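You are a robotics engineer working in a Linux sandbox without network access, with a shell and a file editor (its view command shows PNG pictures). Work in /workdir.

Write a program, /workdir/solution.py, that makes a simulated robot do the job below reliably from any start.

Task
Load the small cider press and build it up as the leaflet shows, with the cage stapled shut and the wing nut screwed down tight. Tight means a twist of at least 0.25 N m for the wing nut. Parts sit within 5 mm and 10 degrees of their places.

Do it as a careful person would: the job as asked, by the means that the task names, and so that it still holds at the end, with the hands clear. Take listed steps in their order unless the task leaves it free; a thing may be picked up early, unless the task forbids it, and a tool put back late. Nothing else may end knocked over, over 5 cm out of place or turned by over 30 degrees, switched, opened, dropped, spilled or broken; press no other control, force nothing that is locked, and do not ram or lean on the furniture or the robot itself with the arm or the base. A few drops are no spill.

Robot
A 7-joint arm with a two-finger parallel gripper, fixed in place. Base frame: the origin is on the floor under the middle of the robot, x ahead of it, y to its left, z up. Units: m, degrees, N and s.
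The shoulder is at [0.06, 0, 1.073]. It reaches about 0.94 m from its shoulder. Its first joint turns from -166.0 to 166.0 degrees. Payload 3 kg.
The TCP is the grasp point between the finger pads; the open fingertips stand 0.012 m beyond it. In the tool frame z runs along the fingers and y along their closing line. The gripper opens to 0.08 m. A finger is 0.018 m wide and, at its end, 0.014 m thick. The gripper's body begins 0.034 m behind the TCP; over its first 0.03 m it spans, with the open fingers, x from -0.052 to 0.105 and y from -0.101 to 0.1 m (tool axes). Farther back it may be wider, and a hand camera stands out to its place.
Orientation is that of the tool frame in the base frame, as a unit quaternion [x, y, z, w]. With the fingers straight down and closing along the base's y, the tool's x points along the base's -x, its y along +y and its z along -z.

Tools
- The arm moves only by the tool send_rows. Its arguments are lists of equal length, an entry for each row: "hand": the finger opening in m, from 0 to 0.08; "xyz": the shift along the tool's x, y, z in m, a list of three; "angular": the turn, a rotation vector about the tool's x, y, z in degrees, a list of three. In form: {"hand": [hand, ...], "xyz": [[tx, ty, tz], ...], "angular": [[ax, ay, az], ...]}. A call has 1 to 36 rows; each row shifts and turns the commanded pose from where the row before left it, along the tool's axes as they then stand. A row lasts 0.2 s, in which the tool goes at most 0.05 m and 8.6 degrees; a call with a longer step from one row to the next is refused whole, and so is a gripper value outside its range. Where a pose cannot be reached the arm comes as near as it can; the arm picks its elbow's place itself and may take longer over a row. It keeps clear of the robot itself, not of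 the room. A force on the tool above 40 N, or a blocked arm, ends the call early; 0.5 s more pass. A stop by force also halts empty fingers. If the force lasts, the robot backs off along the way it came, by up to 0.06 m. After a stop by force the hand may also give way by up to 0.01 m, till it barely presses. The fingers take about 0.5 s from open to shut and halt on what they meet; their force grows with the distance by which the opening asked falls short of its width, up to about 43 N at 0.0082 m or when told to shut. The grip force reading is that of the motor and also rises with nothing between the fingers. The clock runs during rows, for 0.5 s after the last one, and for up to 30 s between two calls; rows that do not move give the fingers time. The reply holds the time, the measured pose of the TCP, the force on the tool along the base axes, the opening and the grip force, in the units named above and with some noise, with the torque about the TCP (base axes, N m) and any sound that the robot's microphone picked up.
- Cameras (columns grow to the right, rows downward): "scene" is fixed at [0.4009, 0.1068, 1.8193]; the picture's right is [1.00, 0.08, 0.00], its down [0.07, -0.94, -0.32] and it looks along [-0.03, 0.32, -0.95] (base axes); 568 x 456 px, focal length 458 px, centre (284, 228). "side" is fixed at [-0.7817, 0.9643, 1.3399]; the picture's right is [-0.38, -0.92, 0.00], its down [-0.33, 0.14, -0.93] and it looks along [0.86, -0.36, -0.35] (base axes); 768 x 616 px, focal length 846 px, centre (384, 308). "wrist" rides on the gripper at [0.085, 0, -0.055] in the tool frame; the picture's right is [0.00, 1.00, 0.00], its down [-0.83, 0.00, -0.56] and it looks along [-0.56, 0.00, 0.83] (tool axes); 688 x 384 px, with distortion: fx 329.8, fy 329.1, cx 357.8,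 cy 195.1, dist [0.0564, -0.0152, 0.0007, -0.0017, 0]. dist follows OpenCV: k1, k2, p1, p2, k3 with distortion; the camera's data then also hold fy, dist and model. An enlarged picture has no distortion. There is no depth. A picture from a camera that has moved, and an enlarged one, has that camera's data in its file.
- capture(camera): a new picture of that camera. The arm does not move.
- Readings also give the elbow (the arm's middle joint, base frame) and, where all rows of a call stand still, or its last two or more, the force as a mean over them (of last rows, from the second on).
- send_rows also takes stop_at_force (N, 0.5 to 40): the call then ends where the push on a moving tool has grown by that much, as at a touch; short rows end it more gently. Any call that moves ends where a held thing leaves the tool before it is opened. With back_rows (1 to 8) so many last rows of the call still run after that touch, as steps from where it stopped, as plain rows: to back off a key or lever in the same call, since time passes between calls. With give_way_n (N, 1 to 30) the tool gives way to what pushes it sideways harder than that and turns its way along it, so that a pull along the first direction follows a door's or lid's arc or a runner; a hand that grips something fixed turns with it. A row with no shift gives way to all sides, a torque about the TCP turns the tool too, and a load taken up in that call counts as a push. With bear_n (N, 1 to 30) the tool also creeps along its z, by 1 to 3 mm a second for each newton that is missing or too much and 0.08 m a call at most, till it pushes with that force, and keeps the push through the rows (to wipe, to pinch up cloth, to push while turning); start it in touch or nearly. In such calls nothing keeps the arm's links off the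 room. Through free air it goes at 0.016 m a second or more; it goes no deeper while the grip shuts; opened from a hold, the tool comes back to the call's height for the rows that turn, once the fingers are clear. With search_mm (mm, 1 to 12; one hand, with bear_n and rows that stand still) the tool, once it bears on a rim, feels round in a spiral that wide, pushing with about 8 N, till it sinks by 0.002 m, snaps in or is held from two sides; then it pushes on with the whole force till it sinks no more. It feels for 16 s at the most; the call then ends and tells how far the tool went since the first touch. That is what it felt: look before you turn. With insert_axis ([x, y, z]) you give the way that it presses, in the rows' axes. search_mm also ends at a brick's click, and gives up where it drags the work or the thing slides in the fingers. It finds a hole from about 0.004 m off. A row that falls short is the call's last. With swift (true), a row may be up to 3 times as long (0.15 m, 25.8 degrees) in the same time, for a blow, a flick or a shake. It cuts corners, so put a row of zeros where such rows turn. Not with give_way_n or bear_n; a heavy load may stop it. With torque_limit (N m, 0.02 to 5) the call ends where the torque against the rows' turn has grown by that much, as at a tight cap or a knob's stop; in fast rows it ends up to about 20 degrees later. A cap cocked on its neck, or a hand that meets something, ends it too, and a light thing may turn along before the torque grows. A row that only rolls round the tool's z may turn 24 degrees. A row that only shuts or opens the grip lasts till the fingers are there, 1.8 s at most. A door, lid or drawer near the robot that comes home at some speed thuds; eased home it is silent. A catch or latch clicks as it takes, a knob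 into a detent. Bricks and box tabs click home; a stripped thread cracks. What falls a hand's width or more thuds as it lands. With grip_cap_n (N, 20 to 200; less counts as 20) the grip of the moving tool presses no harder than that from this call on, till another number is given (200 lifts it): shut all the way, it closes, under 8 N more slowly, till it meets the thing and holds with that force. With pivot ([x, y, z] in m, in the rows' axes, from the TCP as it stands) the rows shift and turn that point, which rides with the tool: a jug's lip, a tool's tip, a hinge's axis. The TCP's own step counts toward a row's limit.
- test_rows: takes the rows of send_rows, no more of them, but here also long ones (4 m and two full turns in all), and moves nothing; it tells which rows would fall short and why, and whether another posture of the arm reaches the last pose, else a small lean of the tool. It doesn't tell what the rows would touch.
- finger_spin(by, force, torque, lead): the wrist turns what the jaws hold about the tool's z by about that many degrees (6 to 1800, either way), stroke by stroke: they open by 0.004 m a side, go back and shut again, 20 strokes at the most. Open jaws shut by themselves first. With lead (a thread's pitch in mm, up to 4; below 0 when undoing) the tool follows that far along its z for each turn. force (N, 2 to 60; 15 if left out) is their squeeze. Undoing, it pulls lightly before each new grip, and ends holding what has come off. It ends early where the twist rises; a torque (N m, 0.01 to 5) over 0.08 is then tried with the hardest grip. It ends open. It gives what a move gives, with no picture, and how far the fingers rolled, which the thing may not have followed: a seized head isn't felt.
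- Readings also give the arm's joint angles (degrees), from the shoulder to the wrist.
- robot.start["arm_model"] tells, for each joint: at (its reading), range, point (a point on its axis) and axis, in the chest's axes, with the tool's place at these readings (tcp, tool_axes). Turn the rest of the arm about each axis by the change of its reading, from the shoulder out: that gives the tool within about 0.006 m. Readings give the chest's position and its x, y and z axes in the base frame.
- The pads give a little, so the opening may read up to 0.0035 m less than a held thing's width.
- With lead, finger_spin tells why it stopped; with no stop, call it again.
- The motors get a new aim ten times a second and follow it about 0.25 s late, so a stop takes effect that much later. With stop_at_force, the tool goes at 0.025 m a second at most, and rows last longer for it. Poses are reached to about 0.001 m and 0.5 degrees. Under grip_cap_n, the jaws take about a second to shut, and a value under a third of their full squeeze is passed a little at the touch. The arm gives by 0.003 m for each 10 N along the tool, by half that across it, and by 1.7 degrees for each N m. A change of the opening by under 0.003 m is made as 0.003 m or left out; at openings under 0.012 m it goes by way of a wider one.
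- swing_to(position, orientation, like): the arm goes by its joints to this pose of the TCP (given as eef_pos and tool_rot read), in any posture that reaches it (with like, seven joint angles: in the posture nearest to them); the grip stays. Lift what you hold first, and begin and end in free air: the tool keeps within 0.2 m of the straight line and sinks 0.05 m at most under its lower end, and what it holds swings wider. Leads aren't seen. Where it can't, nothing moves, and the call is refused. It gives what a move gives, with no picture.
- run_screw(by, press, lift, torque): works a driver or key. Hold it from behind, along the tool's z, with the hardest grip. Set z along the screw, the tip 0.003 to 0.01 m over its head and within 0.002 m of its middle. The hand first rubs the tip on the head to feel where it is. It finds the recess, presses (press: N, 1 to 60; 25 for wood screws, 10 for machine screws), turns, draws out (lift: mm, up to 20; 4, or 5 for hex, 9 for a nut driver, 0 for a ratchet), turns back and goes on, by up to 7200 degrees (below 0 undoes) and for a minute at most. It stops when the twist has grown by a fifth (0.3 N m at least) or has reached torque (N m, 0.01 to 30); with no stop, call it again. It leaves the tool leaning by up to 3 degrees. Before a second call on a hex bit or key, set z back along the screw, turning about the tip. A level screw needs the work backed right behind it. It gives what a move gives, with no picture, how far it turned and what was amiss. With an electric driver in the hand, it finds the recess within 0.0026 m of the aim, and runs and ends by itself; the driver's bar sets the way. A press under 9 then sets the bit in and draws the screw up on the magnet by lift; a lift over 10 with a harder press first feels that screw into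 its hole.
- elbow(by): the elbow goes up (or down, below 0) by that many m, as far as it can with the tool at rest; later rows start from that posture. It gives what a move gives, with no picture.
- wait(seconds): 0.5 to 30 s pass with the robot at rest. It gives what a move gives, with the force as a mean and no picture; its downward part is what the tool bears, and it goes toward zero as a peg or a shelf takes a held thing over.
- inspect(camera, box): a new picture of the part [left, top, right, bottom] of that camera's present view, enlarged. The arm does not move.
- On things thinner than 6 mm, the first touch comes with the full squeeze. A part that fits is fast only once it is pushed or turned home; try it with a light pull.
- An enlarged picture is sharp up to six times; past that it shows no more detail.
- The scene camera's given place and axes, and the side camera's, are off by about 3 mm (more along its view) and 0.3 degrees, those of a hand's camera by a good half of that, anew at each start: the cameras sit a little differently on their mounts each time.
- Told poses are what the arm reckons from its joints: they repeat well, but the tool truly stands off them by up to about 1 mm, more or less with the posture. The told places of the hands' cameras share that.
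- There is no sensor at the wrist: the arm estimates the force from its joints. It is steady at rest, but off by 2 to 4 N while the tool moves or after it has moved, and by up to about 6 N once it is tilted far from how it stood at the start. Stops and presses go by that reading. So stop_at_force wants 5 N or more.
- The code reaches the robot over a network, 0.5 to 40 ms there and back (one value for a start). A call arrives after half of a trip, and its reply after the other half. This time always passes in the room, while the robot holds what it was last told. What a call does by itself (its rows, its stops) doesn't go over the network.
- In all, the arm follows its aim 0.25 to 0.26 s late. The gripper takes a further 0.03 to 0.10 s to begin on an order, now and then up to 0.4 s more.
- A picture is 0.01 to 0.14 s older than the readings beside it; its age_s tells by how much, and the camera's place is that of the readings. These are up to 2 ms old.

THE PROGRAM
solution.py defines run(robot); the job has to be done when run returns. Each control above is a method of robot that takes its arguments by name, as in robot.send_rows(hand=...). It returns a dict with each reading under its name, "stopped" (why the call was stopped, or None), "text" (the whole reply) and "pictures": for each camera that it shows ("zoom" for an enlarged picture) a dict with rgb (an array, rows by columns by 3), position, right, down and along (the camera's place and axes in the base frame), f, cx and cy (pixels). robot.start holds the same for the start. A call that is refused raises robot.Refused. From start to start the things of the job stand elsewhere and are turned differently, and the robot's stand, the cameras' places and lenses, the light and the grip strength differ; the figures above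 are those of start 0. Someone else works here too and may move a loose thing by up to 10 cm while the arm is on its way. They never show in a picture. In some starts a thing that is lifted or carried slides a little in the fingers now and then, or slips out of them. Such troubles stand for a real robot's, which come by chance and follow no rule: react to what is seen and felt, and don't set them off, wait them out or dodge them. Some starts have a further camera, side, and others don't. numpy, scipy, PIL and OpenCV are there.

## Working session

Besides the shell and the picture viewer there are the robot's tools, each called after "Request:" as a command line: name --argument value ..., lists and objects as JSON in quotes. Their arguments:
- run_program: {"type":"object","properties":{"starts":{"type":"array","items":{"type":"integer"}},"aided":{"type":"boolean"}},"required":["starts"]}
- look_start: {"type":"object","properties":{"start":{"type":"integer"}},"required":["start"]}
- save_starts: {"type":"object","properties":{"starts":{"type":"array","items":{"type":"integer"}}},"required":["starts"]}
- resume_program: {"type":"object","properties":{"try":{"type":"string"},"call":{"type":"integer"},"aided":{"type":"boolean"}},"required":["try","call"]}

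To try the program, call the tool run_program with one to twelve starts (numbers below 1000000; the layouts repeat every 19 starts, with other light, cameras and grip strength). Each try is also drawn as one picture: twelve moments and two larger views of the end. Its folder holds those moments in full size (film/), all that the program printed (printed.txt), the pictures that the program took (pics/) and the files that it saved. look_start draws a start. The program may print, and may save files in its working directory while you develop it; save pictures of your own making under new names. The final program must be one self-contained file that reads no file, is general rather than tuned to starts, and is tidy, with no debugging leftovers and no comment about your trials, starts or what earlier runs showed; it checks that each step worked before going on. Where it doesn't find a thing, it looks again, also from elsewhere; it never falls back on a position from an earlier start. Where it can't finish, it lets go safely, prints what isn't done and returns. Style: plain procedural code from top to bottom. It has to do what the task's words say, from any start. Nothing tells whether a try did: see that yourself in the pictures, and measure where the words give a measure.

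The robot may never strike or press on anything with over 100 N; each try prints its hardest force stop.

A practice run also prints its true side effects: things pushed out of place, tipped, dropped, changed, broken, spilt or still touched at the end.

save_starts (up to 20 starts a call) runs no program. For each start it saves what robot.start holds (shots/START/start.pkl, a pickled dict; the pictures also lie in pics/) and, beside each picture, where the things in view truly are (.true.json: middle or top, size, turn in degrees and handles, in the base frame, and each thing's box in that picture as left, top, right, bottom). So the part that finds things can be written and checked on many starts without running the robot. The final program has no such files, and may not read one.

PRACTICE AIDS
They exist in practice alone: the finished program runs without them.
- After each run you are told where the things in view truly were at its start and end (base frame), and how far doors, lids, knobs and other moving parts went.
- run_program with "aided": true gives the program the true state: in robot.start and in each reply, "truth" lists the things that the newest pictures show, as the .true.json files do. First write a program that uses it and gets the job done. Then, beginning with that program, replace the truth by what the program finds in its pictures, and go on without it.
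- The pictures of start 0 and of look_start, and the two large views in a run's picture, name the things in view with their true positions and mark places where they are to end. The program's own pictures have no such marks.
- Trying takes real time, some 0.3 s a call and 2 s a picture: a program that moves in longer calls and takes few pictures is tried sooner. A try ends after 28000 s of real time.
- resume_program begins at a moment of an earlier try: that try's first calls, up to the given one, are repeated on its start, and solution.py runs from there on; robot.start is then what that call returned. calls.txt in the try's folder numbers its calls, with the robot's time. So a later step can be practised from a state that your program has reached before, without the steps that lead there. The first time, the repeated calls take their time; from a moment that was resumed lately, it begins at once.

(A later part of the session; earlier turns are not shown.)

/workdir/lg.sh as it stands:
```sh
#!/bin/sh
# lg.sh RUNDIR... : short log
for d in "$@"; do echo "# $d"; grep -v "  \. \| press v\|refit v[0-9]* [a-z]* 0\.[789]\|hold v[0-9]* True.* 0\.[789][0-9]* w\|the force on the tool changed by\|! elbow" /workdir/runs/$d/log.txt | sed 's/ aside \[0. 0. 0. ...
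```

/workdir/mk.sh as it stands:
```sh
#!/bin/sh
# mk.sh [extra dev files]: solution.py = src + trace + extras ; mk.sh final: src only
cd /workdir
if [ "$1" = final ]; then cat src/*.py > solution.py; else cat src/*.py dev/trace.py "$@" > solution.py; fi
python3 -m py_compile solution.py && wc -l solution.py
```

Request:
run_program --starts '[1,3]'

```text
start 1: the program ran to its end; ended at 250 s after 156 calls; force stops 0; side effects: none; picture: runs/074_start1/film.png
truly, at the start (base frame, m): pulp bundle middle [0.225, 0.404, 0.771], turned -103.0 degrees; cage half middle [0.422, 0.578, 0.786], turned -115.0 degrees; cage staple middle [0.242, 0.671, 0.767], turned -34.0 degrees; half-moon board middle [0.19, 0.557, 0.758], turned 147.0 degrees; press block middle [0.024, 0.582, 0.75], turned -25.0 degrees; pulp bundle middle [0.622, 0.013, 0.771], turned 94.0 degrees; cage half middle [0.638, 0.357, 0.786], turned 105.0 degrees; cage staple middle [0.274, 0.717, 0.767], turned -34.0 degrees; half-moon board middle [0.383, 0.268, 0.758], turned 79.0 degrees; press block middle [0.818, 0.196, 0.75], turned 74.0 degrees; pressure plate middle [0.438, 0.121, 0.75], turned 20.0 degrees; wing nut middle [0.546, 0.167, 0.755], turned 75.0 degrees
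truly, at the end (base frame, m): pulp bundle middle [0.225, 0.404, 0.771], turned -103.0 degrees; cage half middle [0.422, 0.578, 0.786], turned -115.0 degrees; cage staple middle [0.243, 0.672, 0.767], turned -34.0 degrees; half-moon board middle [0.161, 0.591, 0.758], turned -70.0 degrees; press block middle [-0.002, 0.594, 0.75], turned -49.0 degrees; pulp bundle middle [0.622, 0.013, 0.771], turned 94.0 degrees; cage half middle [0.638, 0.357, 0.786], turned 105.0 degrees; cage staple middle [0.274, 0.717, 0.767], turned -34.0 degrees; half-moon board middle [0.786, 0.128, 0.758], turned 147.0 degrees; press block middle [0.818, 0.196, 0.75], turned 74.0 degrees; pressure plate middle [0.438, 0.121, 0.75], turned 20.0 degrees; wing nut middle [0.546, 0.167, 0.755], turned 75.0 degrees; staple block middle [0.258, 0.694, 0.753], turned -34.0 degrees
lab board (0, 0.73, 0.68) steps 0 fallen False
lab board (0, 0.73, 0.68) steps 0 fallen False
lab board (0, 0.73, 0.68) steps 2 fallen False
The press is built up and the wing nut is tight.

start 3: the program ran to its end; ended at 159 s after 99 calls; force stops 0; side effects: none; picture: runs/074_start3/film.png
truly, at the start (base frame, m): pulp bundle middle [0.399, 0.218, 0.771], turned -14.0 degrees; cage half middle [0.47, 0.591, 0.786], turned 173.0 degrees; cage staple middle [0.22, 0.505, 0.767], turned -32.0 degrees; half-moon board middle [0.355, 0.74, 0.758], turned -59.0 degrees; press block middle [0.116, 0.565, 0.75], turned 39.0 degrees; pulp bundle middle [0.607, 0.145, 0.771], turned -115.0 degrees; cage half middle [0.762, 0.279, 0.786], turned -123.0 degrees; cage staple middle [0.25, 0.552, 0.767], turned -32.0 degrees; half-moon board middle [0.627, 0.447, 0.758], turned -2.0 degrees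; press block middle [0.57, 0.274, 0.75], turned -169.0 degrees; pressure plate middle [0.795, 0.136, 0.75], turned 83.0 degrees; wing nut middle [0.66, 0.049, 0.755], turned -6.0 degrees; staple block middle [0.235, 0.529, 0.753], turned -32.0 degrees
truly, at the end (base frame, m): pulp bundle middle [0.399, 0.218, 0.771], turned -14.0 degrees; cage half middle [0.47, 0.591, 0.786], turned 173.0 degrees; cage staple middle [0.22, 0.505, 0.767], turned -32.0 degrees; half-moon board middle [0.35, 0.665, 0.758], turned 40.0 degrees; press block middle [0.116, 0.565, 0.75], turned 39.0 degrees; pulp bundle middle [0.607, 0.145, 0.771], turned -115.0 degrees; cage half middle [0.762, 0.279, 0.786], turned -123.0 degrees; cage staple middle [0.25, 0.552, 0.767], turned -32.0 degrees; half-moon board middle [0.247, 0.748, 0.758], turned 128.0 degrees; press block middle [0.57, 0.274, 0.75], turned -169.0 degrees; pressure plate middle [0.795, 0.136, 0.75], turned 83.0 degrees; wing nut middle [0.66, 0.049, 0.755], turned -6.0 degrees; staple block middle [0.235, 0.529, 0.753], turned -32.0 degrees
lab board (0, 0.73, 0.68) steps 0 fallen False
lab board (0, 0.73, 0.68) steps 0 fallen False
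The press is built up and the wing nut is tight.
```

```bash
cd /workdir; grep "LAB\|== pick\|== bench\|found\|hold\|!" runs/074_start1/log.txt | cut -c1-190 | tail -32
```

```text
[25 50s] LAB topple board (0, 0.73, 0.68)
[25 51s] == pick board [0.19, 0.556, 0.758] at [32. 25. 32.] lean 60 skew (0, 0) cost 1.5 aside [0. 0. 0.] t 42.3
[37 66s] hold v7 True [0.2 0.2 0.2] [-0.3 -0.3 -0. ] 0.84 w 0.014
[48 91s] found v8 [('board', [0.172, 0.602, 0.758], 138, None)]
[52 97s] LAB lies board [ 0. -0. -1.] [0.171, 0.602, 0.758] truth None
[52 97s] LAB topple board (0, 0.73, 0.68)
[52 97s] == pick board [0.383, 0.268, 0.758] at [-32.  25.  32.] lean 60 skew (0, 0) cost 1.5 aside [0. 0. 0.] t 84.5
[60 112s]   ! send_rows {} ['stopped in row 7: the held thing left the tool']
[61 112s] LAB could not
[61 112s] LAB topple board (0, 0.73, 0.68)
[61 112s] == pick board [0.383, 0.268, 0.758] at [-32.  25.  32.] lean 60 skew (0, 0) cost 1.5 aside [0. 0. 0.] t 102.0
[65 116s] == pick board [0.387, 0.261, 0.758] at [-32.  25.  32.] lean 60 skew (0, 0) cost 1.5 aside [0. 0. 0.] t 105.2
[80 130s] hold v15 True [-0.   0.2 -0. ] [-0.3  0.1  0.3] 0.87 w 0.014
[92 155s] found v16 [('board', [0.785, 0.129, 0.758], 147, None)]
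[92 155s] LAB lies board [ 0. -0. -1.] [0.785, 0.129, 0.758] truth None
[92 155s] LAB topple board (0, 0.73, 0.68)
[92 156s] == pick board [0.171, 0.602, 0.758] at [32. 25. 32.] lean 60 skew (0, 0) cost 1.8 aside [0. 0. 0.] t 142.5
[105 173s] hold v19 True [0.4 0.3 0.5] [ 0.1 -0.2  0.3] 0.83 w 0.014
[116 196s] found v20 [('board', [0.15, 0.649, 0.758], 59, None)]
[120 202s] LAB lies board [ 0. -0.  1.] [0.152, 0.651, 0.758] truth None
[120 203s] == pick board [0.152, 0.651, 0.758] at [-15.  30.   6.] lean 0 skew (0, 0) cost 3.6 aside [0. 0. 0.] t 189.1
[126 213s] LAB lies board [-0.    0.73  0.68] [0.14, 0.656, 0.753] truth None
[126 217s] == pick board [0.14, 0.656, 0.753] at [-20.   3.   6.] lean 0 skew (0, -8) cost 5.6 aside [0. 0. 0.] t 200.3
[136 240s] hold v25 True [-0.2 -0.1 -0.3] [-2.2 -0.6  0. ] 0.86 w 0.0115
[136 240s] == bench [0.14 0.58]
[145 257s] hold v26 True [0.2 0.1 0.2] [ 0.3  0.4 -0. ] 0.87 w 0.0115
[154 272s] found v27 [('board', [0.161, 0.591, 0.758], -70, None)]
[154 272s] LAB lies board [-0. -0. -1.] [0.161, 0.591, 0.758] truth None
```

```bash
cd /workdir; cat dev/p_all.py dev/lg.sh; printf "\nSLIP_P = 0.4\nSLIP_KINDS = ('staple', 'board', 'block', 'plate', 'nut', 'cage')\n" > dev/p_mid.py; ./mk.sh dev/p_mid.py dev/x_slip.py
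```

```text
SLIP_P = 0.45
#!/bin/sh
uniq /workdir/runs/$1/log.txt | grep -v "   \. " | grep -E "LAB|==|found v[0-9]* \[\(|PRINT|!|slide|lower|top" | grep -v "changed by as much" | grep -v "lower False calls 3" | sed -e 's/ at \[.*lean/ lean/' -e 's/ aside.*//' -e 's/ t [0-9.]*$//' -e 's/np\.//g' | cut -c1-150
2332 solution.py
```

Request:
run_program --starts '[1,3,4,7,12,15]'

```text
start 1: the program ran to its end; ended at 1227 s after 627 calls; force stops 0; side effects: none; picture: runs/075_start1/film.png
truly, at the start (base frame, m): pulp bundle middle [0.225, 0.404, 0.771], turned -103.0 degrees; cage half middle [0.422, 0.578, 0.786], turned -115.0 degrees; cage staple middle [0.242, 0.671, 0.767], turned -34.0 degrees; half-moon board middle [0.19, 0.557, 0.758], turned 147.0 degrees; press block middle [0.024, 0.582, 0.75], turned -25.0 degrees; pulp bundle middle [0.622, 0.013, 0.771], turned 94.0 degrees; cage half middle [0.638, 0.357, 0.786], turned 105.0 degrees; cage staple middle [0.274, 0.717, 0.767], turned -34.0 degrees; half-moon board middle [0.383, 0.268, 0.758], turned 79.0 degrees; press block middle [0.818, 0.196, 0.75], turned 74.0 degrees; pressure plate middle [0.438, 0.121, 0.75], turned 20.0 degrees; wing nut middle [0.546, 0.167, 0.755], turned 75.0 degrees
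truly, at the end (base frame, m): pulp bundle middle [0.446, 0.446, 0.815], turned -45.0 degrees; cage half middle [0.4, 0.401, 0.83], turned 136.0 degrees; cage staple middle [0.479, 0.372, 0.871], turned -46.0 degrees; half-moon board middle [0.403, 0.403, 0.864], turned 135.0 degrees; press block middle [0.439, 0.411, 0.888], turned -47.0 degrees; pulp bundle middle [0.402, 0.403, 0.815], turned 135.0 degrees; cage half middle [0.45, 0.45, 0.83], turned -45.0 degrees; cage staple middle [0.371, 0.478, 0.871], turned -45.0 degrees; half-moon board middle [0.448, 0.447, 0.864], turned -45.0 degrees; press block middle [0.414, 0.441, 0.888], turned 135.0 degrees; pressure plate middle [0.424, 0.424, 0.908], turned 19.0 degrees; wing nut middle [0.424, 0.424, 0.944], turned 75.0 degrees; leaflet middle [0.705, 0.635, 0.873], turned -47.0 degrees; staple block middle [0.258, 0.694, 0.753], turned -34.0 degrees
The press is built up and the wing nut is tight.

start 3: the program ran to its end; ended at 1108 s after 503 calls; force stops 0; side effects: none; picture: runs/075_start3/film.png
truly, at the start (base frame, m): pulp bundle middle [0.399, 0.218, 0.771], turned -14.0 degrees; cage half middle [0.47, 0.591, 0.786], turned 173.0 degrees; cage staple middle [0.22, 0.505, 0.767], turned -32.0 degrees; half-moon board middle [0.355, 0.74, 0.758], turned -59.0 degrees; press block middle [0.116, 0.565, 0.75], turned 39.0 degrees; pulp bundle middle [0.607, 0.145, 0.771], turned -115.0 degrees; cage half middle [0.762, 0.279, 0.786], turned -123.0 degrees; cage staple middle [0.25, 0.552, 0.767], turned -32.0 degrees; half-moon board middle [0.627, 0.447, 0.758], turned -2.0 degrees; press block middle [0.57, 0.274, 0.75], turned -169.0 degrees; pressure plate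 middle [0.795, 0.136, 0.75], turned 83.0 degrees; wing nut middle [0.66, 0.049, 0.755], turned -6.0 degrees; staple block middle [0.235, 0.529, 0.753], turned -32.0 degrees
truly, at the end (base frame, m): pulp bundle middle [0.48, 0.411, 0.815], turned -44.0 degrees; cage half middle [0.434, 0.363, 0.83], turned 135.0 degrees; cage staple middle [0.397, 0.573, 0.745], turned -28.0 degrees; half-moon board middle [0.355, 0.74, 0.758], turned -59.0 degrees; press block middle [0.116, 0.565, 0.75], turned 39.0 degrees; pulp bundle middle [0.437, 0.366, 0.815], turned 135.0 degrees; cage half middle [0.484, 0.413, 0.83], turned -45.0 degrees; cage staple middle [0.514, 0.334, 0.871], turned -46.0 degrees; half-moon board middle [0.627, 0.447, 0.758], turned -2.0 degrees; press block middle [0.57, 0.274, 0.75], turned -169.0 degrees; pressure plate middle [0.795, 0.136, 0.75], turned 83.0 degrees; wing nut middle [0.66, 0.049, 0.755], turned -6.0 degrees; staple block middle [0.235, 0.529, 0.753], turned -32.0 degrees; leaflet middle [0.752, 0.599, 0.873], turned -44.0 degrees
Not done: a staple is not in its place. Still to be fitted: staple, board, block, plate, nut.

start 4: the program ran to its end; ended at 1488 s after 791 calls; force stops 1, the hardest at 40 N; side effects: none; picture: runs/075_start4/film.png
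truly, at the start (base frame, m): pulp bundle middle [0.036, 0.595, 0.771], turned 132.0 degrees; cage half middle [0.337, 0.651, 0.786], turned 148.0 degrees; cage staple middle [0.163, 0.577, 0.767], turned -25.0 degrees; half-moon board middle [0.449, 0.558, 0.758], turned 62.0 degrees; press block middle [0.209, 0.454, 0.75], turned -78.0 degrees; pulp bundle middle [0.328, 0.292, 0.771], turned 115.0 degrees; cage half middle [0.596, 0.353, 0.786], turned 127.0 degrees; cage staple middle [0.187, 0.628, 0.767], turned -25.0 degrees; half-moon board middle [0.639, 0.017, 0.758], turned -154.0 degrees; press block middle [0.481, 0.167, 0.75], turned 177.0 degrees; pressure plate middle [0.748, 0.075, 0.75], turned 44.0 degrees; wing nut middle [0.713, 0.234, 0.755], turned 108.0 degrees
truly, at the end (base frame, m): pulp bundle middle [0.403, 0.403, 0.815], turned 136.0 degrees; cage half middle [0.399, 0.402, 0.83], turned 135.0 degrees; cage staple middle [0.368, 0.48, 0.871], turned -49.0 degrees; half-moon board middle [0.446, 0.446, 0.864], turned -45.0 degrees; press block middle [0.439, 0.413, 0.888], turned 132.0 degrees; pulp bundle middle [0.445, 0.446, 0.815], turned -44.0 degrees; cage half middle [0.447, 0.449, 0.83], turned -45.0 degrees; cage staple middle [0.476, 0.373, 0.871], turned -47.0 degrees; half-moon board middle [0.401, 0.405, 0.864], turned 136.0 degrees; press block middle [0.481, 0.167, 0.75], turned 177.0 degrees; pressure plate middle [0.748, 0.075, 0.75], turned 44.0 degrees; wing nut middle [0.713, 0.234, 0.755], turned 108.0 degrees; leaflet middle [0.628, 0.706, 0.873], turned -44.0 degrees; staple block middle [0.175, 0.602, 0.753], turned -25.0 degrees
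Not done: a block is not in its place. Still to be fitted: block, plate, nut.

start 7: the program ran to its end; ended at 695 s after 410 calls; force stops 0; side effects: none; picture: runs/075_start7/film.png
truly, at the start (base frame, m): pulp bundle middle [0.293, 0.429, 0.771], turned 150.0 degrees; cage half middle [0.554, 0.575, 0.786], turned -47.0 degrees; cage staple middle [0.284, 0.623, 0.767], turned -10.0 degrees; half-moon board middle [0.189, 0.746, 0.758], turned -117.0 degrees; press block middle [0.082, 0.637, 0.75], turned -128.0 degrees; pulp bundle middle [0.519, 0.189, 0.771], turned 124.0 degrees; cage half middle [0.662, 0.385, 0.786], turned -37.0 degrees; cage staple middle [0.294, 0.678, 0.767], turned -10.0 degrees; half-moon board middle [0.574, 0.307, 0.758], turned -77.0 degrees; press block middle [0.378, 0.309, 0.75], turned 46.0 degrees; pressure plate middle [0.764, 0.18, 0.75], turned 123.0 degrees; wing nut middle [0.689, 0.498, 0.755], turned -24.0 degrees; staple block middle [0.289, 0.651, 0.753], turned -10.0 degrees
truly, at the end (base frame, m): pulp bundle middle [0.481, 0.481, 0.815], turned -44.0 degrees; cage half middle [0.485, 0.484, 0.83], turned -44.0 degrees; cage staple middle [0.407, 0.512, 0.871], turned -48.0 degrees; half-moon board middle [0.482, 0.482, 0.864], turned -45.0 degrees; press block middle [0.473, 0.449, 0.888], turned -44.0 degrees; pulp bundle middle [0.438, 0.437, 0.815], turned 135.0 degrees; cage half middle [0.435, 0.435, 0.83], turned 136.0 degrees; cage staple middle [0.516, 0.405, 0.872], turned 134.0 degrees; half-moon board middle [0.437, 0.437, 0.864], turned 136.0 degrees; press block middle [0.447, 0.473, 0.888], turned 136.0 degrees; pressure plate middle [0.498, 0.426,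 0.897], turned 127.0 degrees; wing nut middle [0.689, 0.498, 0.755], turned -24.0 degrees; staple block middle [0.289, 0.651, 0.753], turned -10.0 degrees
Not done: a plate is not to be found. Still to be fitted: plate, nut.

start 12: the program ran to its end; ended at 754 s after 473 calls; force stops 0; side effects: none; picture: runs/075_start12/film.png
truly, at the start (base frame, m): pulp bundle middle [0.246, 0.452, 0.771], turned 155.0 degrees; cage half middle [0.342, 0.731, 0.786], turned -149.0 degrees; cage staple middle [0.112, 0.734, 0.767], turned -7.0 degrees; half-moon board middle [0.409, 0.615, 0.758], turned 134.0 degrees; press block middle [0.155, 0.53, 0.75], turned -61.0 degrees; pulp bundle middle [0.505, 0.288, 0.771], turned 97.0 degrees; cage half middle [0.714, 0.392, 0.786], turned 96.0 degrees; cage staple middle [0.118, 0.789, 0.767], turned -7.0 degrees; half-moon board middle [0.744, 0.1, 0.758], turned -152.0 degrees; press block middle [0.569, 0.339, 0.75], turned 41.0 degrees; pressure plate middle [0.577, 0.101, 0.75], turned -138.0 degrees; wing nut middle [0.624, 0.21, 0.755], turned -88.0 degrees
truly, at the end (base frame, m): pulp bundle middle [0.402, 0.472, 0.815], turned 135.0 degrees; cage half middle [0.447, 0.52, 0.83], turned -45.0 degrees; cage staple middle [0.296, 0.434, 0.745], turned 131.0 degrees; half-moon board middle [0.399, 0.594, 0.758], turned 163.0 degrees; press block middle [0.155, 0.53, 0.75], turned -61.0 degrees; pulp bundle middle [0.445, 0.516, 0.815], turned -45.0 degrees; cage half middle [0.4, 0.469, 0.83], turned 136.0 degrees; cage staple middle [0.118, 0.789, 0.767], turned -7.0 degrees; half-moon board middle [0.744, 0.1, 0.758], turned -152.0 degrees; press block middle [0.569, 0.339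, 0.75], turned 41.0 degrees; pressure plate middle [0.577, 0.101, 0.75], turned -138.0 degrees; wing nut middle [0.624, 0.21, 0.755], turned -88.0 degrees
Not done: a staple is not in its place. Still to be fitted: staple, board, block, plate, nut.

start 15: the program ran to its end; ended at 2221 s after 1420 calls; force stops 1, the hardest at 43 N; side effects: none; picture: runs/075_start15/film.png
truly, at the start (base frame, m): pulp bundle middle [0.165, 0.557, 0.771], turned 38.0 degrees; cage half middle [0.336, 0.6, 0.786], turned -140.0 degrees; cage staple middle [0.14, 0.67, 0.767], turned -15.0 degrees; half-moon board middle [0.401, 0.528, 0.758], turned -139.0 degrees; press block middle [0.012, 0.635, 0.75], turned -66.0 degrees; pulp bundle middle [0.43, 0.219, 0.771], turned 100.0 degrees; cage half middle [0.547, 0.362, 0.786], turned 61.0 degrees; cage staple middle [0.154, 0.724, 0.767], turned -15.0 degrees; half-moon board middle [0.568, 0.17, 0.758], turned 52.0 degrees; press block middle [0.63, 0.05, 0.75], turned 25.0 degrees; pressure plate middle [0.808, 0.202, 0.75], turned 64.0 degrees; wing nut middle [0.682, 0.21, 0.755], turned 163.0 degrees
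truly, at the end (base frame, m): pulp bundle middle [0.411, 0.411, 0.815], turned -45.0 degrees; cage half middle [0.364, 0.364, 0.83], turned 137.0 degrees; cage staple middle [0.332, 0.439, 0.871], turned -46.0 degrees; half-moon board middle [0.412, 0.412, 0.864], turned -45.0 degrees; press block middle [0.402, 0.377, 0.888], turned -48.0 degrees; pulp bundle middle [0.367, 0.369, 0.815], turned 135.0 degrees; cage half middle [0.416, 0.413, 0.83], turned -48.0 degrees; cage staple middle [0.443, 0.334, 0.871], turned -47.0 degrees; half-moon board middle [0.365, 0.368, 0.864], turned 135.0 degrees; press block middle [0.375, 0.403, 0.888], turned 132.0 degrees; pressure plate middle [0.389, 0.389, 0.908], turned 78.0 degrees; wing nut middle [0.389, 0.389, 0.944], turned 168.0 degrees
Not done: a nut is not in its place. Still to be fitted: nut.
```

```bash
cd /workdir && cat mk.sh && wc -l src/*.py && ls && cat dev/lg.sh
```

```text
#!/bin/sh
# mk.sh [extra dev files]: solution.py = src + trace + extras ; mk.sh final: src only
cd /workdir
if [ "$1" = final ]; then cat src/*.py > solution.py; else cat src/*.py dev/trace.py "$@" > solution.py; fi
python3 -m py_compile solution.py && wc -l solution.py
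    19 src/a_head.py
   249 src/b_shapes.py
   373 src/c_arm.py
   209 src/d_vision.py
   204 src/e_find.py
   487 src/f_plan.py
   283 src/g_look.py
   297 src/h_handle.py
   107 src/i_run.py
  2228 total
__pycache__
a.png
b.png
c.png
dev
dump.py
dump2.py
dump3.py
ex_lib.py
final_a.py
final_b.py
final_c.py
lg.sh
m0.png
m1.png
mc
mk.sh
mont.py
pics
rs.py
runs
sh.py
shots
solution.py
src
src_old1
src_old10
src_old2
src_old3
src_old4
src_old5
src_old6
src_old7
src_old8
src_old9
start0
tri.py
#!/bin/sh
uniq /workdir/runs/$1/log.txt | grep -v "   \. " | grep -E "LAB|==|found v[0-9]* \[\(|PRINT|!|slide|lower|top" | grep -v "changed by as much" | grep -v "lower False calls 3" | sed -e 's/ at \[.*lean/ lean/' -e 's/ aside.*//' -e 's/ t [0-9.]*$//' -e 's/np\.//g' | cut -c1-150
```

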